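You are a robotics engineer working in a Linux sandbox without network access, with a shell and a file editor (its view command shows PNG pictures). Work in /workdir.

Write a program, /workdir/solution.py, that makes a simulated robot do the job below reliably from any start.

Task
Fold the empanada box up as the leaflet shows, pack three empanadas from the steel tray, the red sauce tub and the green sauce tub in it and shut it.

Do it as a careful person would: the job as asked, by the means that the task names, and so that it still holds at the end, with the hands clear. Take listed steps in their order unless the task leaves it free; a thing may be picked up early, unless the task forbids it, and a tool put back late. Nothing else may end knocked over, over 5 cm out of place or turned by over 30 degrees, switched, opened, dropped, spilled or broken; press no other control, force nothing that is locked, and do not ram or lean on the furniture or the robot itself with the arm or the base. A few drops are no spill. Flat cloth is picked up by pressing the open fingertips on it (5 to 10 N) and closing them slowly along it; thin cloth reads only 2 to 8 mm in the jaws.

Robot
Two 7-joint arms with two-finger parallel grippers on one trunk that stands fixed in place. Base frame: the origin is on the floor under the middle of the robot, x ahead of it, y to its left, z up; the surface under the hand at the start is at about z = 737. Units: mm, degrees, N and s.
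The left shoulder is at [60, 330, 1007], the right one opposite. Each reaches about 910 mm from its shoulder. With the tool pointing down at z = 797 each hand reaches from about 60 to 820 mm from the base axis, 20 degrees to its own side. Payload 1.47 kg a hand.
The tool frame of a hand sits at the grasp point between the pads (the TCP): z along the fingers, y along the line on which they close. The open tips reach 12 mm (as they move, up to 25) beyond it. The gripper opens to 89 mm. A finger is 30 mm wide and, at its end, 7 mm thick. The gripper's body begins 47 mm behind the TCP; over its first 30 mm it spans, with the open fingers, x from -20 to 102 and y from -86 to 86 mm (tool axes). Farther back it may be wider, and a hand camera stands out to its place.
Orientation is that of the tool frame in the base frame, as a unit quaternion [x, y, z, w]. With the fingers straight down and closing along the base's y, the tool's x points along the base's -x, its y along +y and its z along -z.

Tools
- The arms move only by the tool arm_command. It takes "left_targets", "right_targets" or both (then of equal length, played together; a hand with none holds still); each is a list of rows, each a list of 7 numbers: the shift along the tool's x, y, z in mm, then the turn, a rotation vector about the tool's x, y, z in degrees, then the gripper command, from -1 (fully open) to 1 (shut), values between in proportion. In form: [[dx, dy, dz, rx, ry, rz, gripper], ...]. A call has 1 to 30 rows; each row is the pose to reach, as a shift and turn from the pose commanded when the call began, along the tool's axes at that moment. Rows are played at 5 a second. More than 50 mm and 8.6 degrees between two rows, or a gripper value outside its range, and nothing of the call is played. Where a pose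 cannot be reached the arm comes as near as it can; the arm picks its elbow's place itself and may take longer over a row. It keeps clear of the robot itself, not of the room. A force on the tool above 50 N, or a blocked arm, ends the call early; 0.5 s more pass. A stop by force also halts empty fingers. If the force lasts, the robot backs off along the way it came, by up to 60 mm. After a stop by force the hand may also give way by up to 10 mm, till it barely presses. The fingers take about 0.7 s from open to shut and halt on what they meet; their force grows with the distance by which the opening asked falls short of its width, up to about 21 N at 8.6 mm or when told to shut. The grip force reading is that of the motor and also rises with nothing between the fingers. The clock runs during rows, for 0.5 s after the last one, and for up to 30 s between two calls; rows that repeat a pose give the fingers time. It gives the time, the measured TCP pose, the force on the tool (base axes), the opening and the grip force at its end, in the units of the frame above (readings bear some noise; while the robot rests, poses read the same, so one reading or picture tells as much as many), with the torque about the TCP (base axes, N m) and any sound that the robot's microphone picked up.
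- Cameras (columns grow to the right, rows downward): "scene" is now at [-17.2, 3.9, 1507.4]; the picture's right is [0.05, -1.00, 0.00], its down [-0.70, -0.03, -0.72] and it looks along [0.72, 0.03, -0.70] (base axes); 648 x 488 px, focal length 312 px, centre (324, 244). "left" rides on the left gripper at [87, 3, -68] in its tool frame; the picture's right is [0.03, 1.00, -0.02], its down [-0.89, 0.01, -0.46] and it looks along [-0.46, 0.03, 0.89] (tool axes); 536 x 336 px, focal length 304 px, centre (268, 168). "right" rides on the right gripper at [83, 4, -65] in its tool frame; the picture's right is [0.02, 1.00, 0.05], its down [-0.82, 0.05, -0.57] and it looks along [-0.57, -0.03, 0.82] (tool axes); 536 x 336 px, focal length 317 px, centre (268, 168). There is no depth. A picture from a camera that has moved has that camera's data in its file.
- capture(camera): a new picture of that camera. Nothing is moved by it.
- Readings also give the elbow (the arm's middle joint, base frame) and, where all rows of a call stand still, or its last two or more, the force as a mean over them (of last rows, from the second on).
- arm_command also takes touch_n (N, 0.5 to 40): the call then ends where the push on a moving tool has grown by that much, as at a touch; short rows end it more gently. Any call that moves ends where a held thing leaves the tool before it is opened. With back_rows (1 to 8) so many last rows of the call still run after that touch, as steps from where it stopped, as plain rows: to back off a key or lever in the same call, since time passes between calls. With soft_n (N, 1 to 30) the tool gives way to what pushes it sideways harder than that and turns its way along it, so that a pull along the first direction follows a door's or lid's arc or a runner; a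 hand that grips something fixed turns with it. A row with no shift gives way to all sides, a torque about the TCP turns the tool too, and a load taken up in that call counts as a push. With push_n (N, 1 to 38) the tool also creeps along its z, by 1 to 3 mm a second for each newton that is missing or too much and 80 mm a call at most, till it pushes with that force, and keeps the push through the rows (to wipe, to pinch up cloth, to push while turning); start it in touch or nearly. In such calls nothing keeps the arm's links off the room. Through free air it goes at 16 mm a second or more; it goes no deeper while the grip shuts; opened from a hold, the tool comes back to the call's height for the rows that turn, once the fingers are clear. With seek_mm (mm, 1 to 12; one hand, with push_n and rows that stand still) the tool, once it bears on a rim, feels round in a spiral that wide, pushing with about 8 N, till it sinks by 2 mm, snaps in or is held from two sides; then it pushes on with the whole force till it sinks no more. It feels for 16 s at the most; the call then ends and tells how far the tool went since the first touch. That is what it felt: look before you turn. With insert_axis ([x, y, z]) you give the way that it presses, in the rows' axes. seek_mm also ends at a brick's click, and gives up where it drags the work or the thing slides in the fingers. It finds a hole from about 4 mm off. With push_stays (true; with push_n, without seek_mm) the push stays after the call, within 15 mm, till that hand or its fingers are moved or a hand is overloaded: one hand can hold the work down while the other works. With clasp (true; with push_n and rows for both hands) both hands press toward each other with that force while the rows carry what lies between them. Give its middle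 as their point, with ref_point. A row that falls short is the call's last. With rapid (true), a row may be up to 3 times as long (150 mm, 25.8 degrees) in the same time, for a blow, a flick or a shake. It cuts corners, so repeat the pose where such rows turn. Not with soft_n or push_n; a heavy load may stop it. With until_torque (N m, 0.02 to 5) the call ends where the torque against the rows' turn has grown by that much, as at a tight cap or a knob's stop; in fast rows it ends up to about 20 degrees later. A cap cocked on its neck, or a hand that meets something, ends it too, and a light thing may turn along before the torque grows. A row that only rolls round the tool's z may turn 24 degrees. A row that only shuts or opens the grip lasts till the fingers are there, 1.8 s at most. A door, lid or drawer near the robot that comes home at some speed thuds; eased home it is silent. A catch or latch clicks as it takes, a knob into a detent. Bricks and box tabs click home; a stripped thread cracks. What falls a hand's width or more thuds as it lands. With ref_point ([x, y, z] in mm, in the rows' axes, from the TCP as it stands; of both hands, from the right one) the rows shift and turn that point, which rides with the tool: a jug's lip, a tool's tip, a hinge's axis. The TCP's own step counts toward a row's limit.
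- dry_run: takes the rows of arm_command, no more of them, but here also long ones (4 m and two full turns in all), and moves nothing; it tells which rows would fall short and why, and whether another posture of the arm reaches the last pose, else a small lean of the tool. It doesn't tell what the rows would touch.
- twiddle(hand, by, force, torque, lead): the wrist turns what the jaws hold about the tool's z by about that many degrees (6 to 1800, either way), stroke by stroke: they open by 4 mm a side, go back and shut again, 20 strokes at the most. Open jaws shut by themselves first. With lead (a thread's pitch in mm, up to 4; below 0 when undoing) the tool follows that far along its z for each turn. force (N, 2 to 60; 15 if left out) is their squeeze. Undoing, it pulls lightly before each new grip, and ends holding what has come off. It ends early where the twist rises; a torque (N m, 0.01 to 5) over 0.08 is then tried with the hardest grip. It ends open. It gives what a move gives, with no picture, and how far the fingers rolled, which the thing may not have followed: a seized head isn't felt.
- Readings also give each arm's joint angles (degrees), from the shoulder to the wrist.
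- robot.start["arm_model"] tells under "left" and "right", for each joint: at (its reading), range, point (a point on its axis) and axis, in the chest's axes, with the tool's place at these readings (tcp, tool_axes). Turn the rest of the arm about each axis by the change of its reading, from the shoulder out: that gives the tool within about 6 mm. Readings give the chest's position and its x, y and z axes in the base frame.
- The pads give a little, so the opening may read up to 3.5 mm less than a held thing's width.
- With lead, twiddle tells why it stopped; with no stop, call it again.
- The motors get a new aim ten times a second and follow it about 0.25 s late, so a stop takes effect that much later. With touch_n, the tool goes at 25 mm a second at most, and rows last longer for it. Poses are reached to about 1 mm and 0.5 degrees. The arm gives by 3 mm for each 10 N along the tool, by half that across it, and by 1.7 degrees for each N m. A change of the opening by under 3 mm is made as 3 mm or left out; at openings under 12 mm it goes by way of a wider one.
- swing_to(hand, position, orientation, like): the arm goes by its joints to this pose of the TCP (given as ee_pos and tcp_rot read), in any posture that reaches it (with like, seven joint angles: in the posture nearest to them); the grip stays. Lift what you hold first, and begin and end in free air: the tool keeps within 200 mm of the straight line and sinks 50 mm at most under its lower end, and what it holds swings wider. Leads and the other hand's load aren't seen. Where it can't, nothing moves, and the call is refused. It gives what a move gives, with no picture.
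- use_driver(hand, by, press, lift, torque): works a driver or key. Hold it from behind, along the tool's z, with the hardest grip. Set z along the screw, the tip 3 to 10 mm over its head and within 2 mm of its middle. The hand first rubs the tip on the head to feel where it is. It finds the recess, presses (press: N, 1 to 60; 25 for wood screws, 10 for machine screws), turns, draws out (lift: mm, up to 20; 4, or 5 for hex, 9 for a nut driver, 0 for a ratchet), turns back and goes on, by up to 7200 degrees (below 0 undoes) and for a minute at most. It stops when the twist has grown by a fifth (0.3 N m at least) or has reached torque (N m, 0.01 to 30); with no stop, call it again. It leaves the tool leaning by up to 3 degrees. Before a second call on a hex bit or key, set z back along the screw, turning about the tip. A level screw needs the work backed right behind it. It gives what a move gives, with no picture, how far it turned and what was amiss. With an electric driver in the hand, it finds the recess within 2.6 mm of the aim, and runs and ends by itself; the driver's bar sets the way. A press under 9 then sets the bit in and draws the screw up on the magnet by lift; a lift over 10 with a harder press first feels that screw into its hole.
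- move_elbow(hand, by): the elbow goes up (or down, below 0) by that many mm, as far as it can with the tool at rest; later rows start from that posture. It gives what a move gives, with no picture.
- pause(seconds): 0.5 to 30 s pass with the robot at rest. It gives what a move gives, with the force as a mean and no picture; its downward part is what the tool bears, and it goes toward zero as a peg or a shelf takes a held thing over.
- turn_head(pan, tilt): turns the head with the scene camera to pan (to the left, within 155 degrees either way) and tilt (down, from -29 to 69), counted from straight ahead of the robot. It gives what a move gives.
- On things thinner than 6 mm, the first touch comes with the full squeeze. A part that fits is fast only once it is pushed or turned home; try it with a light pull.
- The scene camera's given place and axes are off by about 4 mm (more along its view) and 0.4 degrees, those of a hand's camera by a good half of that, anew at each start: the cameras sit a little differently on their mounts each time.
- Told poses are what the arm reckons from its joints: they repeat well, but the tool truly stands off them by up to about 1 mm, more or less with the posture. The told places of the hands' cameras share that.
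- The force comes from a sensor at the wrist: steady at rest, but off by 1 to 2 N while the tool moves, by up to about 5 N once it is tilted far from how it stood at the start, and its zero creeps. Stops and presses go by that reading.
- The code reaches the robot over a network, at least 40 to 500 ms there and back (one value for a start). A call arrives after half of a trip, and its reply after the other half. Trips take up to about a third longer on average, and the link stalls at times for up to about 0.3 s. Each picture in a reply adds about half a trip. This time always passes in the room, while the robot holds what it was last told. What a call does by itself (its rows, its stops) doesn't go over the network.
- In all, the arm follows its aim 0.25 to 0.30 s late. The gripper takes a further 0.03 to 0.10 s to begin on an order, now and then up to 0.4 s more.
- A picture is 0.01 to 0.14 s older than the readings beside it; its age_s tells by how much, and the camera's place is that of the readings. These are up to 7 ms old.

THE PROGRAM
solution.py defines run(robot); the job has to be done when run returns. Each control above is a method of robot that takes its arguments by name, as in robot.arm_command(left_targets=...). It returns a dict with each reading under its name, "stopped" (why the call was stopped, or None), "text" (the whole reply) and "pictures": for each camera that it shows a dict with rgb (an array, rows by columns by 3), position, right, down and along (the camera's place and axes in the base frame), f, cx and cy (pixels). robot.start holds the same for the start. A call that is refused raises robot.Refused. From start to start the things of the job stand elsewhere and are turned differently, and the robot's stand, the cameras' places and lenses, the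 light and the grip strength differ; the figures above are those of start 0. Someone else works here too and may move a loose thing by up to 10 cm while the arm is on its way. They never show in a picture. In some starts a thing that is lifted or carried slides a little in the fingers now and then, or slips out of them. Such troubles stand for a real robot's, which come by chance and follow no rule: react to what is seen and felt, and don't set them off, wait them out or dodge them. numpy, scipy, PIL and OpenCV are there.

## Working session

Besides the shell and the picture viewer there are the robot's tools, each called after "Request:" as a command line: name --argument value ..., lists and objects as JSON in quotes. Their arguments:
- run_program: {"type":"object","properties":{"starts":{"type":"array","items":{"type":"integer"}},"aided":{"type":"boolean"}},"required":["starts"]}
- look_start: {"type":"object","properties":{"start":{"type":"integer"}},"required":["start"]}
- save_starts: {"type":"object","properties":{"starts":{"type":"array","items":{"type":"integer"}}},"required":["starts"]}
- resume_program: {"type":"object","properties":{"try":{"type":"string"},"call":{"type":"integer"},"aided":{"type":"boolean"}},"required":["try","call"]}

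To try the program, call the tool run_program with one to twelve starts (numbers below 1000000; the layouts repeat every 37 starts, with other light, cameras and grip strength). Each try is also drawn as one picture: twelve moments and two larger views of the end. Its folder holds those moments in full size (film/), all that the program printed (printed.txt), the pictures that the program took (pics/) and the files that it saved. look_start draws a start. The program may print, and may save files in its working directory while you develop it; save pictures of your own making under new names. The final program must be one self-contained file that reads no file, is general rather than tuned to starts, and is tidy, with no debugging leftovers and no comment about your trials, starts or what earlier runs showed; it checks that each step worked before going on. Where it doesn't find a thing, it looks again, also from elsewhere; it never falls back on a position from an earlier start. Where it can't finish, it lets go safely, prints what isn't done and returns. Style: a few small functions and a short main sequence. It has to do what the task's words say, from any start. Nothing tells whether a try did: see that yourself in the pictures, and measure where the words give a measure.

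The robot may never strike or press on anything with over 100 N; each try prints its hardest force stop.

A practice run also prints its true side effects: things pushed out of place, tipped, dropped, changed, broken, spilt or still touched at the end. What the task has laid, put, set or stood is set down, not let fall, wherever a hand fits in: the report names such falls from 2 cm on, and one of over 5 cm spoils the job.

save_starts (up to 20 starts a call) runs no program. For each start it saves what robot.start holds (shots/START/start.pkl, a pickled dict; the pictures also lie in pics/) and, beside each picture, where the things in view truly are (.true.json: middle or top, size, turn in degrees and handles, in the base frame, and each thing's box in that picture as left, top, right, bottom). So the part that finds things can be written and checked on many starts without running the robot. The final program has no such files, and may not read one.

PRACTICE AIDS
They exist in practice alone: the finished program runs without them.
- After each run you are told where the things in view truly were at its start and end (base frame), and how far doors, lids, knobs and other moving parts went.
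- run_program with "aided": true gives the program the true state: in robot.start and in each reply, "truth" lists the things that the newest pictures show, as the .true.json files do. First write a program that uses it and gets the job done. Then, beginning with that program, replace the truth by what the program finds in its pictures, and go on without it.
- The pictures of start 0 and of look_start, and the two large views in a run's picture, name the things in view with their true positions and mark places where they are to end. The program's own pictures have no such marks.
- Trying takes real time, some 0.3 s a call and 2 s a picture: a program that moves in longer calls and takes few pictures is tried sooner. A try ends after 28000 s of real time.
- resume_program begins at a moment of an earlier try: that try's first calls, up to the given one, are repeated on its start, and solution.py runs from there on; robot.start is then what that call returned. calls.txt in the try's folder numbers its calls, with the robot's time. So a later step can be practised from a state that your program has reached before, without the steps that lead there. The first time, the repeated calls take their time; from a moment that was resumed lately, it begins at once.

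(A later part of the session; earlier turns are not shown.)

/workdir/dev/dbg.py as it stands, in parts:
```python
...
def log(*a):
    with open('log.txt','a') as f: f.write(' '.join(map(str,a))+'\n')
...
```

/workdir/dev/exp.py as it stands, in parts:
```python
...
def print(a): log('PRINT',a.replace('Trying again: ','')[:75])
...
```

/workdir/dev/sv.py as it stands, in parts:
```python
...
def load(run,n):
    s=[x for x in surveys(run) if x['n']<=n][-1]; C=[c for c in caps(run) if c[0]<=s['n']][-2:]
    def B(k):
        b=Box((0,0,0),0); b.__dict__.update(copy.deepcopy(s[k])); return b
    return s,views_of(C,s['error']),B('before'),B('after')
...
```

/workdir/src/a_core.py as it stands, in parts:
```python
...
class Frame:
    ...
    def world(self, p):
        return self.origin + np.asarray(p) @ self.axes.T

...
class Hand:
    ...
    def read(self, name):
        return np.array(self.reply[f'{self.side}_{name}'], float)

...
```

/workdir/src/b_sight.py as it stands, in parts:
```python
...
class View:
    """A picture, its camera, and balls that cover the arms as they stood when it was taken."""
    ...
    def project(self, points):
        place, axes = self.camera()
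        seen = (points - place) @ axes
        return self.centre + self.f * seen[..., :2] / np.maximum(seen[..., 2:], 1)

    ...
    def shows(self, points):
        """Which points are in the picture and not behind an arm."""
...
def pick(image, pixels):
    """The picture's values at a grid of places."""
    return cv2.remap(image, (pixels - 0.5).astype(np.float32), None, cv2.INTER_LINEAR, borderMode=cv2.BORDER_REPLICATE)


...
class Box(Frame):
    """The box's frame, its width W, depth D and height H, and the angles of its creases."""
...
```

```bash
cd /workdir && cat > dev/light.py <<'E'
exec(open('/workdir/dev/off.py').read())
import json,os
R=[]
for d in sorted(glob.glob('shots/*'),key=lambda d:int(d[6:])):
    s=pickle.load(open(d+'/start.pkl','rb')); T=json.load(open(d+'/pics/000_scene.true.json'))
    T=T if isinstance(T,list) else T.get('things',T)
    t=[t for t in T if t['name']=='empanada box']
    if not t: continue
    t=t[0]; b=Box((*t['centre'][:2],t['foot_top_z'][0]),t['yaw'])
    pts=b.world([(x,y,2) for x in range(-130,131,10) for y in range(-130,320,10)])
    for k in ('scene','left','right'):
        v=View(s['pictures'][k],k,np.zeros(6),dict(left=s,right=s)); ok=v.shows(pts)
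        c=np.percentile(pick(v.rgb,v.project(pts[ok])[None])[0],60,axis=0) if ok.sum()>30 else np.full(3,np.nan)
        g=v.rgb[...,1]; noise=np.median(abs(g-cv2.blur(g,(3,3)))[g<245])
        R.append((int(d[6:]),k,*c,*np.median(v.rgb.reshape(-1,3),0),(v.rgb.min(2)>248).mean(),noise,v.f))
pickle.dump(R,open('dev/light.pkl','wb'))
for k in('scene','left','right'):
    A=np.array([[r[0],*r[2:]] for r in R if r[1]==k]); print(k,len(A))
    for name,x in (('cardG',A[:,2]),('medG',A[:,5]),('medB',A[:,6]),('r/b',np.log(A[:,4]/A[:,6])*100),('r/g',np.log(A[:,4]/A[:,5])*100),('burnt',A[:,7]*100),('noise',A[:,8]),('f',A[:,9])):
        o=np.argsort(np.nan_to_num(x,nan=np.nanmedian(x))); print(' ',name,np.nanpercentile(x,(0,5,25,50,75,95,100)),A[o[:3],0].astype(int),A[o[-5:],0].astype(int))
E
python3 dev/light.py
```

```text
scene 172
  cardG [162.1 184.9 203.4 215.8 229.8 245.5 255. ] [376 153 306] [420 430 305 161 342]
  medG [133.  149.6 161.  170.  180.  197.9 222. ] [306 280 376] [276 206 342 381 161]
  medB [128.  139.  152.  160.  172.  188.4 205. ] [376 280 424] [421 412 161 417 206]
  r/b [-15.3  -6.9   0.6   6.1  10.2  16.   24.1] [297 333 413] [226 389 414 227 315]
  r/g [-18.1  -9.9  -3.3  -0.6   2.8   7.5  10.9] [282 297 158] [317   9 298 234 373]
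  burnt [ 0.   0.   0.   0.1  1.5  5.8 26. ] [148 153 194] [430 163 311 412 342]
  noise [0.7 0.8 0.9 1.2 1.4 1.7 1.9] [308 316 193] [335 304 272 242 430]
  f [241.6 246.3 262.2 282.6 307.4 327.8 335.3] [334 192 340] [264 384 159   8 190]
left 172
  cardG [155.8 168.7 189.3 205.  219.3 242.2 254.6] [  2 274 236] [342 305 234   1 421]
  medG [141.  155.2 176.8 187.  197.5 214.  253. ] [  2 274 351] [342 205  11   1 421]
  medB [124.  135.7 157.  169.  185.  200.4 248. ] [351 274   2] [ 11 149 342   1 421]
  r/b [-18.   -0.8   5.3  11.   17.   26.4  37. ] [335   4 197] [309 311 151 420 166]
  r/g [-10.   -6.5  -1.6   2.    6.   11.5  16.2] [335 428 197] [316 151 159 242 236]
  burnt [ 0.   0.   0.   0.   0.   1.4 26.6] [0 2 5] [165 342 305 421   1]
  noise [0.6 0.7 0.9 1.1 1.3 1.7 2. ] [150   9 317] [282 428 339 371   3]
  f [268.3 270.8 280.4 296.5 312.5 331.4 339.4] [155 339 429] [310 342 373 413 276]
right 172
  cardG [142.9 166.2 191.5 209.  225.  245.6 254.9] [319 162 264] [208 151 189 163   1]
  medG [113.  136.7 152.5 165.5 180.  203.4 253. ] [350 426 372] [373 386 167 412 163]
  medB [103. 119. 134. 144. 159. 179. 241.] [350 319 337] [167 412 423   1 163]
  r/b [-4.3  5.5 12.6 19.  24.4 31.2 63.1] [197 243 333] [236 315 260 226 164]
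  r/g [-7.4 -2.7  2.3  5.5  8.8 16.3 34.8] [427 156 374] [237 226 228 260 164]
  burnt [ 0.   0.   0.   0.   0.   1.4 37.5] [2 6 5] [193 412 423   1 163]
  noise [0.6 0.7 0.9 1.1 1.3 1.6 2. ] [188 354 193] [306   0 388 279   2]
  f [267.1 269.6 282.1 299.2 314.  332.2 338.8] [387 231  11] [338 166 382 155 148]
```

```bash
cd /workdir && wc -l src/*.py && cat src/a_core.py
```

```text
  314 src/a_core.py
  222 src/b_sight.py
  247 src/c_find.py
  403 src/d_fold.py
  233 src/e_pack.py
   18 src/f_main.py
 1437 total
"""Folds the empanada box, packs it and shuts it.

Box frame: origin on the table under the middle of the base, x toward the far side wall,
y toward the lid, z up. Units: mm, degrees, N.
"""
import re
from contextlib import contextmanager, suppress
from copy import deepcopy

import cv2
import numpy as np
from scipy.spatial.transform import Rotation

X, Y, Z = np.eye(3)
OPEN = 89.0          # widest gap of the jaws
HALF_FINGER = 15.0   # half the width of a finger
CARD = 2.2           # thickness of the card
SHOULDER = {'left': np.array([60., 330., 1007.]), 'right': np.array([60., -330., 1007.])}
SIDES = {-1: 'near', 1: 'far'}
TABLE = 737.0        # rough height of the table, until it has been touched
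PLATFORM = 160.0     # how far the robot's own platform reaches ahead
TUB_HEIGHT = 30.0
FOOD = ('empanada', 'empanada', 'empanada', 'red tub', 'green tub')
TRAY_CORNERS = np.array([(-1, -1, 0), (1, -1, 0), (1, 1, 0), (-1, 1, 0)]) * (152., 94., 0.)
SET = 0.59           # share of a bend that a crease keeps
LINKED = {'front': {'top': 1, 'inner': 1}, 'back': {'lid': 0.9},   # creases that bend along with another
          'near side': {'near front ear': -0.2, 'near back ear': -0.2}}
PLACE = dict(x=15, y=15, yaw=4)
SIZE = dict(W=15, D=15, H=4)


class Failed(Exception):
    """A step could not be done."""


# ---------------------------------------------------------------- geometry

def vec(*values):
    return np.array(values, float)


def unit(v):
    return v / np.linalg.norm(v)


def sind(angle):
    return np.sin(np.radians(angle))


def cosd(angle):
    return np.cos(np.radians(angle))


def wrap(angle):
    return (angle + 180) % 360 - 180


def heading(v):
    return np.degrees(np.arctan2(v[1], v[0]))


def rot(axis, angle):
    return cv2.Rodrigues(unit(axis) * np.radians(angle))[0]


def rotvec(R):
    return Rotation.from_matrix(R).as_rotvec(degrees=True)


def border(corners):
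    """Closely spaced points along a polygon's sides."""
    return np.linspace(corners, np.roll(corners, 1, 0), 30).reshape(-1, 3)


def upright(camera, lean=0.0, toward=X):
    """Tool axes: fingers down, the camera on the given side, the wrist leant toward a direction."""
    camera = unit(camera)
    return rot(np.cross(Z, toward), lean) @ np.column_stack([camera, np.cross(camera, Z), -Z])


def yaw_and_tilt(R):
    """Splits tool axes into the camera's heading and the turn that leans the tool from upright."""
    axis = np.cross(-Z, R[:, 2])
    size = np.linalg.norm(axis)
    tilt = axis / max(size, 1e-9) * np.arctan2(size, -R[2, 2])
    return heading(Rotation.from_rotvec(-tilt).apply(R[:, 0])), tilt


def tip(gap=0.0, x=0.0, y=0.0):
    """A point level with the fingertips, in the tool frame; the tips advance as the jaws shut."""
    return vec(x, y, np.sqrt(55 ** 2 - (gap / 2 - 9) ** 2) - 30.1)


class Frame:
    """An origin and axes in the robot's base frame."""

    def __init__(self, origin, yaw, pitch=0.0):
        self.origin, self.yaw, self.pitch = np.array(origin, float), yaw, pitch

    @property
    def axes(self):
        return rot(Z, self.yaw) @ rot(X, self.pitch)

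    def pitched(self, angle, y):
        """This frame tipped about the line across it at y."""
        return Frame(self.world(y * Y - rot(X, angle) @ Y * y), self.yaw, self.pitch + angle)

    def world(self, p):
        return self.origin + np.asarray(p) @ self.axes.T

    def local(self, p):
        return (np.asarray(p) - self.origin) @ self.axes

    def pose(self, p, R, gap=0.0, point=None):
        """The waypoint that brings a point of the tool (by default, between the tips) to p."""
        point = tip(gap) if point is None else point
        return self.world(p - R @ point), self.axes @ R, gap


def distance(a, b):
    return np.linalg.norm(a.origin[:2] - b.origin[:2])


# ---------------------------------------------------------------- arms

class Hand:
    """One arm, moved through waypoints (position, axes, gap) in the base frame."""

    def __init__(self, side, ask, start):
        self.side, self.ask, self.reply = side, ask, start
        self.p, self.R = self.measured()
        self.gap, self.holds, self.pushed = min(self.opening(), OPEN), None, False
        camera = start['pictures'][side]
        self.lens = self.R.T @ (camera['position'] - self.p)
        self.squint = np.degrees(np.arccos(self.R[:, 2] @ camera['along']))

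    def read(self, name):
        return np.array(self.reply[f'{self.side}_{name}'], float)

    def measured(self):
        return self.read('ee_pos'), Rotation.from_quat(self.read('tcp_rot')).as_matrix()

    def opening(self):
        return float(self.read('finger_gap'))

    def steps(self, waypoints, step, turn):
        p0, R0, gap0 = self.p, self.R, self.gap
        for p, R, gap in waypoints:
            swing = rotvec(R0.T @ R)
            count = int(np.ceil(max(1e-6, np.linalg.norm(p - p0) / step, np.linalg.norm(swing) / turn)))
            for t in np.arange(1, count + 1) / count:
                yield (p0 + t * (p - p0), R0 @ Rotation.from_rotvec(t * swing, degrees=True).as_matrix(),
                       gap0 + t * (gap - gap0))
            p0, R0, gap0 = p, R, gap

    def rows(self, waypoints):
        return {f'{self.side}_targets': [
            [*(self.R.T @ (p - self.p)).tolist(), *rotvec(self.R.T @ R).tolist(),
             float(np.clip(1 - 2 * gap / OPEN, -1, 1))] for p, R, gap in waypoints]}

    def arrive(self, reply, waypoint, pushed):
        """Notes where a call has left the hand; returns why it is not at the waypoint, or None."""
        self.reply = reply
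        self.p, self.R, self.gap = waypoint
        p, R = self.measured()
        why = reply['stopped']
        sprung, self.pushed = pushed or self.pushed, pushed
        if not sprung and (np.linalg.norm(p - self.p) > 15 or np.linalg.norm(rotvec(R.T @ self.R)) > 6):
            why = why or 'it fell short'
        if why or sprung:
            self.p, self.R = p, R
        return why

    def move(self, *waypoints, step=40.0, turn=8.0, **options):
        """Plays the waypoints; with touch_n, tells whether a touch ended the move."""
        todo = list(self.steps(waypoints, step, turn))
        while todo:
            part = todo[:20]
            why = self.arrive(self.ask('arm_command', **self.rows(part), **options), part[-1], 'push_n' in options)
            if not why:
                todo = todo[20:]
            elif 'left the tool' in why and not self.holds:
                row = re.search(r'row (\d+)', why)
                todo = todo[max(1, int(row[1]) - 1) if row else 19:]
            elif 'touch_n' in options and 'as much as was asked' in why:
                return True
            else:
                raise Failed(f'the {self.side} hand could not go on: {why}')
        return False

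    def shift(self, by, gap=None, **options):
        return self.move((self.p + by, self.R, self.gap if gap is None else gap), **options)

    def dwell(self):
        """Holds still while a bent crease sets."""
        self.reply = self.ask('pause', seconds=7)

    def pinch(self, panel, thickest=4.0):
        """Shuts the jaws on a panel and makes sure that it is between them."""
        self.shift(0, 0)
        if not 0.3 < self.opening() < thickest:
            raise Failed(f'the {self.side} hand did not get hold of the {panel}')
        self.holds = panel

    def release(self, by=30.0, back=70.0):
        """Opens the jaws and draws the fingers straight back."""
        self.holds = None
        self.shift(0, min(self.opening() + by, OPEN))
        self.shift(-back * self.R[:, 2], step=14)

    def stretch(self, p):
        return np.linalg.norm((p - SHOULDER[self.side])[:2])

    def wrist_roll(self, p, R):
        """How far the wrist is from the middle of its range at this pose."""
        return wrap(yaw_and_tilt(R)[0] - heading(p - 247 * R[:, 2] - SHOULDER[self.side]))

    def route(self, waypoint, height):
        """The way up to the height and over the waypoint, rolling in the direction that the wrist allows."""
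        p, R, gap = waypoint
        ends = []
        for q, axes in ((self.p, self.R), (p, R)):
            (yaw, tilt), roll = yaw_and_tilt(axes), self.wrist_roll(q, axes)
            ends.append(np.r_[q[:2], max(q[2], height), wrap(yaw - roll) + roll, tilt])
        route = [(e[:3], Rotation.from_rotvec(e[4:]).as_matrix() @ upright(rot(Z, e[3]) @ X), gap)
                 for e in np.linspace(*ends, 2 + int(abs(ends[1][3] - ends[0][3]) // 64))]
        return [(*route[0][:2], self.gap), *route[1:]]

    def travel(self, waypoint, height, **options):
        self.move(*self.route(waypoint, height))
        self.p, self.R = self.measured()
        return self.move(waypoint, step=30, **options)

    def hover(self, point, distance, turn=0.0):
        """Brings the camera straight above a point, with the jaws open and out of its way."""
        side = rot(Z, heading(point - SHOULDER[self.side]) + turn) @ X
        R = upright(side, self.squint - 6, -side)
        p = point + distance * Z - R @ self.lens
        self.travel((p, R, OPEN), min(p[2], TABLE + 190))

    def park(self):
        """Goes aside, and there takes a posture in which all joints are far from their stops."""
        aside = 35 * np.sign(SHOULDER[self.side][1])
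        p, R = SHOULDER[self.side] + rot(Z, aside) @ vec(400, 0, 110), upright(rot(Z, aside) @ X)
        with suppress(Failed):
            self.move(*self.route((p, R, OPEN), TABLE + (320 if self.side == 'left' else 190)))
        with suppress(Failed):
            self.reply = self.ask('swing_to', hand=self.side, like=[-100 - aside, 38, 130, 110, -27, 92, 30],
                                  position=p.tolist(), orientation=Rotation.from_matrix(R).as_quat().tolist())
        self.p, self.R = self.measured()

    def touch_down(self, depth, force=3.0):
        """Sinks until it touches something."""
        if not self.shift(-depth * Z, step=2.5, touch_n=force):
            raise Failed(f'the {self.side} hand felt nothing under it')

    def press(self, force, slide=0):
        """Pushes straight down with this force, which stays on while the other hand works."""
        way = [(self.p + slide * t, self.R, self.gap) for t in np.arange(1, 9) / 8]
        self.move(*way, push_n=force, push_stays=True, insert_axis=(-self.R[2]).tolist())


class Rig:
    """The two hands and the three cameras, with what has been learned about the cameras."""

    def __init__(self, robot):
        self.robot, self.clicks = robot, 0
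        self.hands = self.left, self.right = [Hand(side, self.ask, robot.start) for side in SHOULDER]
        self.error = {name: np.zeros(6) for name in ('scene', 'left', 'right')}
        self.white = {}

    def ask(self, control, **arguments):
        """Calls one of the robot's controls and counts the clicks that were heard."""
        try:
            reply = getattr(self.robot, control)(**arguments)
        except self.robot.Refused as refusal:
            raise Failed(f'{control} was refused: {refusal}') from None
        self.clicks += (reply.get('heard') or '').count('click')
        return reply

    def view(self, name):
        picture = self.ask('capture', camera=name)['pictures'][name]
        return View(picture, name, self.error[name], {hand.side: hand.reply for hand in self.hands})

    def slide(self, left_way, right_way, force):
        """Plays two lists of closely spaced waypoints side by side, both hands pressing down."""
        for k in range(0, len(left_way), 20):
            ways = left_way[k:k + 20], right_way[k:k + 20]
            reply = self.ask('arm_command', **self.left.rows(ways[0]), **self.right.rows(ways[1]),
                             push_n=force, insert_axis=(-self.left.R[2]).tolist())
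            if any([hand.arrive(reply, way[-1], True) for hand, way in zip(self.hands, ways)]):
                return

    @contextmanager
    def attempt(self):
        """Frees the hands if the step within goes wrong, so that it can be tried again."""
        try:
            yield
        except Failed as trouble:
            print(f'Trying again: {trouble}.')
            self.let_go()

    def let_go(self):
        """Frees and parks both hands; food that is still held is set down first."""
        for hand in (self.right, self.left):
            with suppress(Failed):
                if hand.holds in FOOD and hand.opening() > hand.gap + 0.8:
                    hand.touch_down(hand.p[2] - TABLE, 2)
            with suppress(Failed):
                hand.release(10, 70 * (hand.p[2] < TABLE + 260))
        for hand in self.hands:
            hand.park()
```

```bash
cd /workdir && cat src/b_sight.py
```

```text
# ---------------------------------------------------------------- pictures

class View:
    """A picture, its camera, and balls that cover the arms as they stood when it was taken."""

    def __init__(self, picture, name, error, readings):
        self.name, self.error, self.rgb = name, error, picture['rgb'].astype(np.float32)
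        self.lab = cv2.GaussianBlur(cv2.cvtColor(self.rgb / 255, cv2.COLOR_RGB2Lab), (0, 0), 0.7)
        self.told = np.array(picture['position']), np.column_stack([picture[k] for k in ('right', 'down', 'along')])
        self.f, self.centre = picture['f'], vec(picture['cx'], picture['cy'])
        self.arms = np.vstack([arm_balls(readings[side], side, side != name) for side in SHOULDER])

    def camera(self):
        """Place and axes, corrected for the way the camera sits on its mount."""
        place, axes = self.told
        return place + axes @ self.error[:3], axes @ Rotation.from_rotvec(self.error[3:], degrees=True).as_matrix()

    def project(self, points):
        place, axes = self.camera()
        seen = (points - place) @ axes
        return self.centre + self.f * seen[..., :2] / np.maximum(seen[..., 2:], 1)

    def locate(self, pixels, z):
        """The points at height z that these pixels show."""
        place, axes = self.camera()
        rays = np.insert((pixels - self.centre) / self.f, 2, 1, axis=-1) @ axes.T
        return place + rays * (z - place[2]) / rays[..., 2:]

    def shows(self, points):
        """Which points are in the picture and not behind an arm."""
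        place = self.camera()[0]
        rays, balls = points - place, self.arms[:, :3] - place
        share = np.clip(rays @ balls.T / (rays ** 2).sum(1)[:, None], 0, 1)
        clear = np.linalg.norm(share[..., None] * rays[:, None] - balls, axis=2) > self.arms[:, 3]
        return clear.all(1) & (abs(self.project(points) - self.centre) < self.centre - 4).all(1)


def arm_balls(reply, side, whole):
    """Rows of centre and radius that cover the fingers of an arm, or all of it."""
    p, R = np.array(reply[side + '_ee_pos']), Rotation.from_quat(reply[side + '_tcp_rot']).as_matrix()
    gap, elbow = reply[side + '_finger_gap'], reply[side + '_elbow']
    links = [(np.r_[p + R @ (tip(gap, x, y * (gap / 2 + 4)) - 5 * Z), 11],
              np.r_[p + R @ (tip(gap, x, y * (gap / 2 + 12)) - 55 * Z), 22]) for x in (-9, 9) for y in (-1, 1)]
    if whole:
        body, wrist = p - 90 * R[:, 2], p - 300 * R[:, 2]
        links += [(np.r_[body - 50 * R[:, 1], 48], np.r_[body + 50 * R[:, 1], 48]),
                  (np.r_[body, 30], np.r_[p + R @ vec(90, 0, -70), 35]), (np.r_[body, 55], np.r_[wrist, 70]),
                  (np.r_[wrist, 95], np.r_[elbow, 95]), (np.r_[elbow, 90], np.r_[SHOULDER[side], 90])]
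    return np.vstack([np.linspace(*link, 7) for link in links])


def pick(image, pixels):
    """The picture's values at a grid of places."""
    return cv2.remap(image, (pixels - 0.5).astype(np.float32), None, cv2.INTER_LINEAR, borderMode=cv2.BORDER_REPLICATE)


# ---------------------------------------------------------------- the box as the cameras see it

class Box(Frame):
    """The box's frame, its width W, depth D and height H, and the angles of its creases."""

    def __init__(self, origin, yaw, scale=1.0):
        super().__init__(origin, yaw)
        self.W, self.D, self.H = scale * vec(212, 190, 54)
        self.angle = {name: 0.0 for name, *_ in self.cut()}

    def cut(self):
        """Each panel: its name, its parent, its crease on the parent (middle, turn), corners and free edges."""
        w, d, e, H = self.W / 2, self.D / 2, self.D / 2 - CARD, self.H
        lid, low = self.D - 7, H - 6

        def plain(half, length, taper=0):
            return [(-half, 0), (half, 0), (half - taper, length), (taper - half, length)]

        def ear(way, length):
            return [(way * x, y) for x, y in ((1, 0), (H - 1, 0), (H - 1, length - 20), (H - 12, length), (1, length))]

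        panels = [('front', 'base', (0, -d), 180, plain(w, H + 1.5), ()),
                  ('top', 'front', (0, H + 1.5), 0, plain(w - 2, 5), ()),
                  ('inner', 'top', (0, 5), 0, plain(w - 2, H - 1.4, 4), (1, 2, 3)),
                  ('back', 'base', (0, d), 0, plain(w, H), ()),
                  ('lid', 'back', (0, H), 0, plain(w - 4, lid), ()),
                  ('flap', 'lid', (0, lid), 0, plain(w - 8.5, low, 10), (1, 2, 3))]
        wing = ((4, 0), (lid - 3, 0), (lid - 22, low), (0.32 * lid, low), (0.17 * lid, 0.75 * low),
                (0.06 * lid, 0.38 * low))
        for s, name in SIDES.items():
            panels += [(f'{name} side', 'base', (s * w, 0), -90 * s, plain(e, H), (2,)),
                       (f'{name} front ear', f'{name} side', (s * e, 0), -90 * s, ear(-s, 0.57 * w), (1, 2, 3)),
                       (f'{name} back ear', f'{name} side', (-s * e, 0), 90 * s, ear(s, min(H + 6, 60)), (1, 2, 3)),
                       (f'{name} wing', 'lid', (s * (w - 4), 0), -90 * s, [(-s * x, y) for x, y in wing], (1, 2, 3, 4))]
        return panels

    def panels(self):
        """Each panel's axes, origin, corners and free edges, in the base frame."""
        base = vec((-1, -1, 0), (1, -1, 0), (1, 1, 0), (-1, 1, 0)) * vec(self.W, self.D, 0) / 2
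        placed = {'base': (self.axes, self.world(CARD / 2 * Z), self.world(base + CARD / 2 * Z), ())}
        for name, parent, at, turn, corners, free in self.cut():
            axes, origin = placed[parent][:2]
            axes, origin = axes @ rot(Z, turn) @ rot(X, self.angle[name]), origin + axes[:, :2] @ at
            placed[name] = axes, origin, origin + np.array(corners) @ axes[:, :2].T, free
        return placed

    def bent(self, name, angle):
        """The angles of all creases once this one is bent."""
        return {**self.angle, name: angle, **{other: share * angle for other, share in LINKED.get(name, {}).items()}}

    def nudge(self, name, by):
        if name in self.angle:
            self.angle[name] += by
        elif name in ('x', 'y', 'z'):
            self.origin['xyz'.index(name)] += by
        else:
            setattr(self, name, getattr(self, name) + by)


class Edges:
    """Marks along those creases and cut edges of the box that a picture shows."""

    def __init__(self, box, view):
        self.view, panels, eye = view, box.panels(), view.camera()[0]
        marks, first = [], 0
        for name, (axes, origin, corners, free) in panels.items():
            lift = axes[:, 2] * np.sign((eye - origin) @ axes[:, 2]) * CARD / 2
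            flat = abs(box.angle.get(name, 0)) < 35
            hidden = name == 'base' or flat and name in ('top', 'inner')
            for k in free if hidden else (0, *free):
                j = (k + 1) % len(corners)
                count = max(1, int(np.linalg.norm(corners[j] - corners[k]) / 10))
                marks += [(first, first + k, first + j, (n + 0.5) / count, lift, k == 0 and flat) for n in range(count)]
            first += len(corners)
        self.crease, self.start, self.end, self.share, self.lift, self.groove = map(np.array, zip(*marks))
        points = self.points(panels)
        self.seen = view.shows(points) & self.distinct(panels)
        for axes, origin, corners, _ in panels.values():
            rays = points - eye
            share = (origin - eye) @ axes[:, 2] / (rays @ axes[:, 2] + 1e-9)
            turns = np.cross(np.roll(corners, -1, 0) - corners, (eye + share[:, None] * rays)[:, None] - corners)
            inside = abs(np.sign(turns @ axes[:, 2]).sum(1)) == len(corners)
            self.seen &= ~(inside & (share > 0) & ((1 - share) * np.linalg.norm(rays, axis=1) > 3))

    def points(self, panels, ahead=0.0):
        start, end = np.vstack([panel[2] for panel in panels.values()])[[self.start, self.end]]
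        return start + (self.share + ahead)[:, None] * (end - start) + self.lift

    def distinct(self, panels):
        """Leaves out the cut edges of a panel seen edge-on, which cannot be told from its crease."""
        corners = np.vstack([panel[2] for panel in panels.values()])
        start, end = self.view.project(corners[[self.crease, self.crease + 1]])
        at, line = self.view.project(self.points(panels)) - start, end - start
        share = np.clip((at * line).sum(1) / ((line ** 2).sum(1) + 1e-9), 0, 1)
        return (self.start == self.crease) | (np.linalg.norm(at - share[:, None] * line, axis=1) > 6)

    def search(self, panels, reach):
        """Looks for an edge up to reach mm from each mark: its pixel, the pixels per mm across it, and its worth."""
        view, points = self.view, self.points(panels)
        at = view.project(points)
        along = view.project(self.points(panels, 0.01)) - at
        along /= np.linalg.norm(along, axis=1, keepdims=True) + 1e-9
        scale = view.f / np.linalg.norm(points - view.camera()[0], axis=1, keepdims=True)
        across, spread = along[:, ::-1] * (1, -1), np.linspace(-1, 1, 41)
        grid = at[:, None] + ((reach * scale + 1) * spread)[..., None] * across[:, None]

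        def profile(aside):
            return np.mean([pick(view.lab, grid + (aside * across + k * scale * along)[:, None])
                            for k in (-4, -2, 0, 2, 4)], 0)

        step = np.linalg.norm((profile(1) - profile(-1)) * (1, 2, 2), axis=2)
        groove = (profile(1 + 3 * scale) + profile(-1 - 3 * scale) - 2 * profile(0))[..., 0]
        strength = np.where(self.groove[:, None], 2 * groove, step)
        peak = (strength >= np.roll(strength, 1, 1)) & (strength >= np.roll(strength, -1, 1)) & (abs(spread) < 1)
        clear = np.maximum(strength - 2, 0) * peak
        best = np.argmax(clear / (clear + 6) * np.exp(-spread ** 2), 1)
        rows = np.arange(len(at))
        return grid[rows, best], across / (0.5 + scale), np.minimum(clear[rows, best] / 4, 1) * self.seen


def fit(box, views, leeway, reaches=(12, 8, 5, 3, 2, 2), mounts=()):
    """Moves the model onto the edges in the pictures; returns the share of marks that found one.

    leeway names the box's values that may change, with their doubt; mounts lists camera errors to solve for too.
    """
    doubt = np.r_[list(leeway.values()), [3, 3, 3, 0.3, 0.3, 0.3] * len(mounts)]
    total = np.zeros(len(doubt))

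    def change(by):
        for name, amount in zip(leeway, by * doubt):
            box.nudge(name, amount)
        for error, amount in zip(mounts, (by * doubt)[len(leeway):].reshape(-1, 6)):
            error += amount

    for reach in reaches:
        edges = [Edges(box, view) for view in views]
        found, across, worth = map(np.concatenate, zip(*[e.search(box.panels(), reach) for e in edges]))

        def misfit(by):
            change(by)
            panels = box.panels()
            at = np.vstack([e.view.project(e.points(panels)) for e in edges])
            change(-by)
            return ((at - found) * across).sum(1)

        step = np.zeros(len(doubt))
        miss = misfit(step)
        slopes = np.column_stack([(misfit(by) - miss) / 0.01 for by in 0.01 * np.eye(len(doubt))])
        for tolerance in np.linspace(1, 0.25, 6) * reach:
            weighted = slopes.T * 0.3 * worth / (1 + ((miss + slopes @ step) / tolerance) ** 2)
            step = -np.linalg.solve(weighted @ slopes + np.eye(len(doubt)), weighted @ miss + total)
        change(step)
        total += step
    return (worth * (abs(miss) < 1.5)).sum() / max(1, sum(e.seen.sum() for e in edges))


def swing(box, views, name):
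    """Sets a crease to the angle at which the pictures show most of the box's edges."""
    def score(angles):
        box.angle = angles
        return sum((e.search(box.panels(), 3)[2] - 0.6 * e.seen).sum() for e in [Edges(box, view) for view in views])

    sweep = {'back': (0, 60, 1), 'lid': (0, 100, 2)}.get(name, (-40, 121, 4))
    box.angle = max([box.angle] + [box.bent(name, float(angle)) for angle in range(*sweep)], key=score)
```

```bash
cd /workdir && cat src/c_find.py
```

```text
# ---------------------------------------------------------------- finding things by their colour

class Map:
    """A picture redrawn from straight above: columns along the base's x, rows along its y."""

    def __init__(self, view, middle, reach, step, white=1.0):
        self.corner, self.step = middle - vec(reach, reach, 0), step
        cells = np.stack(np.meshgrid(*[np.arange(2 * reach // step)] * 2), -1)
        self.points = self.world(cells)
        pixels = view.project(self.points)
        self.valid = (abs(pixels - view.centre) < view.centre - 1).all(-1)
        red, green, blue = cv2.split((pick(cv2.GaussianBlur(view.rgb, (0, 0), 0.7), pixels) + 8) / white)
        self.light = green * self.valid
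        self.yellow, self.red = np.log((red + green) / 2 / blue) * self.valid, np.log(red / green) * self.valid

    def world(self, cells):
        return self.corner + np.insert(np.asarray(cells, float), 2, 0, axis=-1) * self.step

    def cover(self, polygons):
        mask = np.zeros(self.light.shape, np.uint8)
        for corners in polygons:
            cv2.fillPoly(mask, [np.round((corners - self.corner)[:, :2] / self.step).astype(np.int32)], 1)
        return mask

    def matches(self, evidence, polygons, near, shift=650, turn=90):
        """Frames near a given one, best first, in which the polygons and not their surroundings cover the evidence."""
        size = int(np.linalg.norm(np.vstack(polygons), axis=1).max() / self.step) + 6
        yaws, scores = near.yaw + np.arange(-turn, turn, 3.0), []
        for yaw in yaws:
            inside = np.zeros((2 * size + 1,) * 2, np.float32)
            for corners in polygons:
                cv2.fillPoly(inside, [np.round(corners @ rot(Z, yaw)[:2].T / self.step + size).astype(np.int32)], 1)
            around = grow(inside, 20 // self.step) - inside
            scores.append(cv2.filter2D(evidence, -1, inside / inside.sum() - around / around.sum()))
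        scores = np.array(scores) * (np.linalg.norm(self.points - near.origin, axis=2) < shift)
        while scores.max() > 0.35:
            k, row, column = np.unravel_index(scores.argmax(), scores.shape)
            yield Frame(self.points[row, column], yaws[k])
            scores *= np.linalg.norm(self.points - self.points[row, column], axis=2) > 150


def grow(mask, radius):
    return cv2.dilate(mask, cv2.getStructuringElement(cv2.MORPH_ELLIPSE, (2 * radius + 1,) * 2))


def outline(box):
    return [panel[2] for panel in box.panels().values()]


def find_card(view, box, *leeway):
    """Rough places where something shaped as the box is now shows grey on the yellow wood."""
    plan = Map(view, vec(500, 250, box.origin[2]), 650, 5)
    usual = np.median(plan.light[100:-100, 100:-100])
    bright = plan.light > 0.7 * usual
    grey, wood = np.percentile(plan.yellow[70:-70, 70:-70][bright[70:-70, 70:-70]], (15, 80))
    evidence = np.clip(2 * (wood - plan.yellow) / (wood - grey) - 0.5, 0, 1) * bright
    shape = [box.local(view.locate(view.project(panel), box.origin[2])) for panel in outline(box)]
    return plan.matches(evidence, shape, box, *leeway)


def find_blank(view):
    """The flat blank, or None."""
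    for frame in find_card(view, Box((500, 250, TABLE), 0)):
        boxes = [Box(frame.origin, frame.yaw, scale) for scale in (0.94, 1, 1.06)]
        scores = [fit(box, [view], dict(PLACE, **SIZE), (30, 25, 20, 15, 10, 6, 4)) for box in boxes]
        if max(scores) > 0.6:
            return boxes[np.argmax(scores)]
    return None


def card_colour(view, box):
    """What white looks like to a camera; taken in the shade, where the picture is not burnt out."""
    plan = Map(view, box.origin, 100, 4)
    points = plan.points.reshape(-1, 3)
    colours = pick(view.rgb, view.project(points[view.shows(points)])[None])[0]
    return np.median(colours[colours.sum(1) <= np.percentile(colours.sum(1), 15)], 0) + 8


def find_table_edge(view, box):
    """A frame on the near edge of the table top, with x pointing onto the table."""
    x, y = np.meshgrid(np.arange(150, 520), np.arange(-250, 500, 6))
    tries = []
    for yaw in np.arange(-25, 25, 0.2):
        points = np.stack([x - y * sind(yaw), y * cosd(yaw), np.full(x.shape, box.origin[2])], -1)
        light = pick(view.lab[..., 0], view.project(points))
        rise = np.sqrt(np.maximum(light[:, 6:] - light[:, :-6] - 2, 0))
        score = (rise * light[:, 6:] ** 2).mean(0) * (x[0, 3:-3] > PLATFORM + 15)
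        tries.append((score.max(), x[0, 3 + score.argmax()], yaw))
    _, x, yaw = max(tries)
    return Frame((x, 0, box.origin[2]), yaw)


def find_tray(view, box, table, white):
    """The tray's frame, with x along it: the patch on the table that is neither wood nor box."""
    plan = Map(view, table.world(vec(230, -100, 8)), 480, 3, white)
    depth = table.local(plan.points)[..., 0]
    clear = (depth > 0) & (depth < 520) & (plan.cover(outline(box)) == 0)
    wood = np.percentile(plan.yellow[clear & plan.valid], 70)
    other = np.clip(3 * abs(plan.yellow / wood - 1) - 1, 0, 1) * clear
    return next(plan.matches(other, [TRAY_CORNERS * 0.92], table), None)


class Item(Frame):
    """An empanada, with y toward its crimped rim, or a tub; the origin is under its middle."""

    def __init__(self, kind, origin, yaw, length, width):
        super().__init__(origin, yaw)
        self.kind, self.length, self.width = kind, length, width

    def rim(self, scale=1.0):
        turn = np.arange(0, 360, 10)
        x, y = cosd(turn), sind(turn)
        if self.kind == 'empanada':
            y = np.where(y > 0, 1.8, 0.2) * y - 0.8
        return self.world(np.column_stack([x * self.length, y * self.width, 0 * x]) * scale / 2)


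def is_among(item, others):
    return any(distance(item, other) < 25 for other in others)


def blobs(plan, mask, core):
    """Outlines of the mask's patches, parted where they touch; core is their least half width."""
    seeds = cv2.distanceTransform(mask.astype(np.uint8), cv2.DIST_L2, 5) * plan.step > core
    labels = cv2.distanceTransformWithLabels((~seeds).astype(np.uint8), cv2.DIST_L2, 5)[1]
    for label in np.unique(labels[seeds]):
        patch = (mask & (labels == label)).astype(np.uint8)
        yield max(cv2.findContours(patch, cv2.RETR_EXTERNAL, cv2.CHAIN_APPROX_NONE)[0], key=len)[:, 0]


def half_moons(plan, mask):
    for cells in blobs(plan, mask, 15):
        m = cv2.moments(cells)
        frame = Frame(plan.world((m['m10'] / m['m00'], m['m01'] / m['m00'])) - 8 * Z,
                      heading((m['mu20'] - m['mu02'], 2 * m['mu11'])) / 2)
        rim = frame.local(plan.world(cells) - 8 * Z)
        (length, width, _), middle = np.ptp(rim, axis=0), (rim.min(0) + rim.max(0)) / 2
        flipped = rim[abs(rim[:, 0] - middle[0]) > 0.43 * length, 1].mean() > 0
        if 75 < length < 130 and 40 < width < 75 and m['m00'] > 0.65 * length * width:
            origin = frame.world(middle + (1.3 if flipped else -1.3) * Y)
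            yield Item('empanada', origin, frame.yaw + 180 * flipped, length, width - 1.3)


def find_empanadas(view, floor, white):
    """Half moons that are more golden than the wood; how golden depends on the light."""
    plan, found = Map(view, floor + 8 * Z, 330, 1, white), []
    golden = (plan.yellow + plan.red) * (plan.red > 0) * (plan.red < 0.7)
    wood = np.percentile(golden[plan.valid], 75)
    for level in (0.42, 0.55, 0.32, 0.7, 0.22):
        found += [item for item in half_moons(plan, golden > level)
                  if not is_among(item, found) and np.median(golden[plan.cover([item.rim()]) > 0]) > wood + 0.18]
    return found


def find_tubs(view, floor, white):
    """Tubs show from above as a disc of colour in a white ring."""
    plan = Map(view, floor + TUB_HEIGHT * Z, 330, 1, white)
    for kind, mask in (('red tub', plan.red > 0.5), ('green tub', (plan.red < -0.12) & (plan.yellow > 0.2))):
        for cells in blobs(plan, mask, 10):
            cell, radius = cv2.minEnclosingCircle(cells)
            ring = (cell + 1.22 * (cells - cell))[None]
            pale = (abs(pick(plan.red, ring)) < 0.2) & (pick(plan.light, ring) > 0.4)
            if radius < 22 and cv2.contourArea(cells) > 2.3 * radius ** 2 and pale.mean() > 0.7:
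                size = (2 * radius + 1) / 0.68
                yield Item(kind, plan.world(cell) - TUB_HEIGHT * Z, 0, size, size)


# ---------------------------------------------------------------- looking

def look_for_blank(rig):
    """The blank and the head camera's picture of it."""
    for hand in rig.hands:
        hand.park()
    for pan, tilt in ((14, 52), (30, 48), (-5, 56)):
        rig.ask('turn_head', pan=pan, tilt=tilt)
        view = rig.view('scene')
        box = find_blank(view)
        if box:
            return box, view
    raise Failed('the blank was not found')


def measure_blank(rig):
    """Measures the blank from several sides, which also shows how the cameras sit on their mounts."""
    for _ in range(3):
        box, scene = look_for_blank(rig)
        views = [scene]
        for hand, spots in ((rig.right, ((-60, 340, 0), (-100, 230, -50), (-100, 230, 50))),
                            (rig.left, ((130, 360, 0), (60, 300, -70), (0, 260, 70)))):
            for y, distance, turn in spots:
                with suppress(Failed):
                    hand.hover(box.world(y * Y), distance, turn)
                views.append(rig.view(hand.side))
            rig.right.park()
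        corner = tip(0, -HALF_FINGER)
        rig.left.travel(box.pose(vec(0, box.D, 30), upright(-Y, 20, Y), 0, corner), TABLE + 120)
        rig.left.touch_down(55)
        box.origin = scene.locate(scene.project(box.origin), (rig.left.p + rig.left.R @ corner)[2] - CARD)
        fit(box, [scene], dict(PLACE, **SIZE))
        if fit(box, views, dict(PLACE, **SIZE), mounts=list(rig.error.values())) > 0.85:
            rig.white = {view.name: card_colour(view, box) for view in (scene, views[1], views[4])}
            return box, scene
        for error in rig.error.values():
            error[:] = 0
    raise Failed('the pictures of the blank did not agree')


def look_for_tray(rig, view, box, table):
    for pan in (-15, -30, 0, None):
        tray = find_tray(view, box, table, rig.white['scene'])
        if tray:
            return tray
        if pan is not None:
            pan_before, tilt = rig.left.reply['head pan, tilt']
            rig.ask('turn_head', pan=pan, tilt=tilt)
            view = rig.view('scene')
            rig.ask('turn_head', pan=pan_before, tilt=tilt)
    raise Failed('the tray was not found')


def refit(box, views, creases):
    """Fits the box's place and angles to the pictures; the named creases may stand at any angle."""
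    def leeway():
        return dict(PLACE, **{name: 6 if name in creases else 3 for name, angle in box.angle.items()
                              if angle and name not in LINKED['front']})

    fit(box, views, PLACE, (25, 18, 12, 8, 5))
    for name in creases:
        swing(box, views, name)
        fit(box, views, leeway(), (8, 5, 3))
    return fit(box, views, leeway())


def survey(rig, hand, box, y=0.0, distance=310, creases=()):
    """Looks at the box from above its point at y; if it has moved, clears the view and searches for it."""
    expected = deepcopy(box)
    for turn in (0, 0, 40):
        with suppress(Failed):
            hand.hover(box.world(vec(20, y, 0)), distance, turn)
        if refit(box, [rig.view(hand.side), rig.view('scene')], creases) > 0.62:
            return
        rig.let_go()
        frame = next(find_card(rig.view('scene'), expected, 150, 45), expected)
        box.origin, box.yaw, box.angle = frame.origin.copy(), frame.yaw, dict(expected.angle)
    raise Failed('the box was not found again')
```

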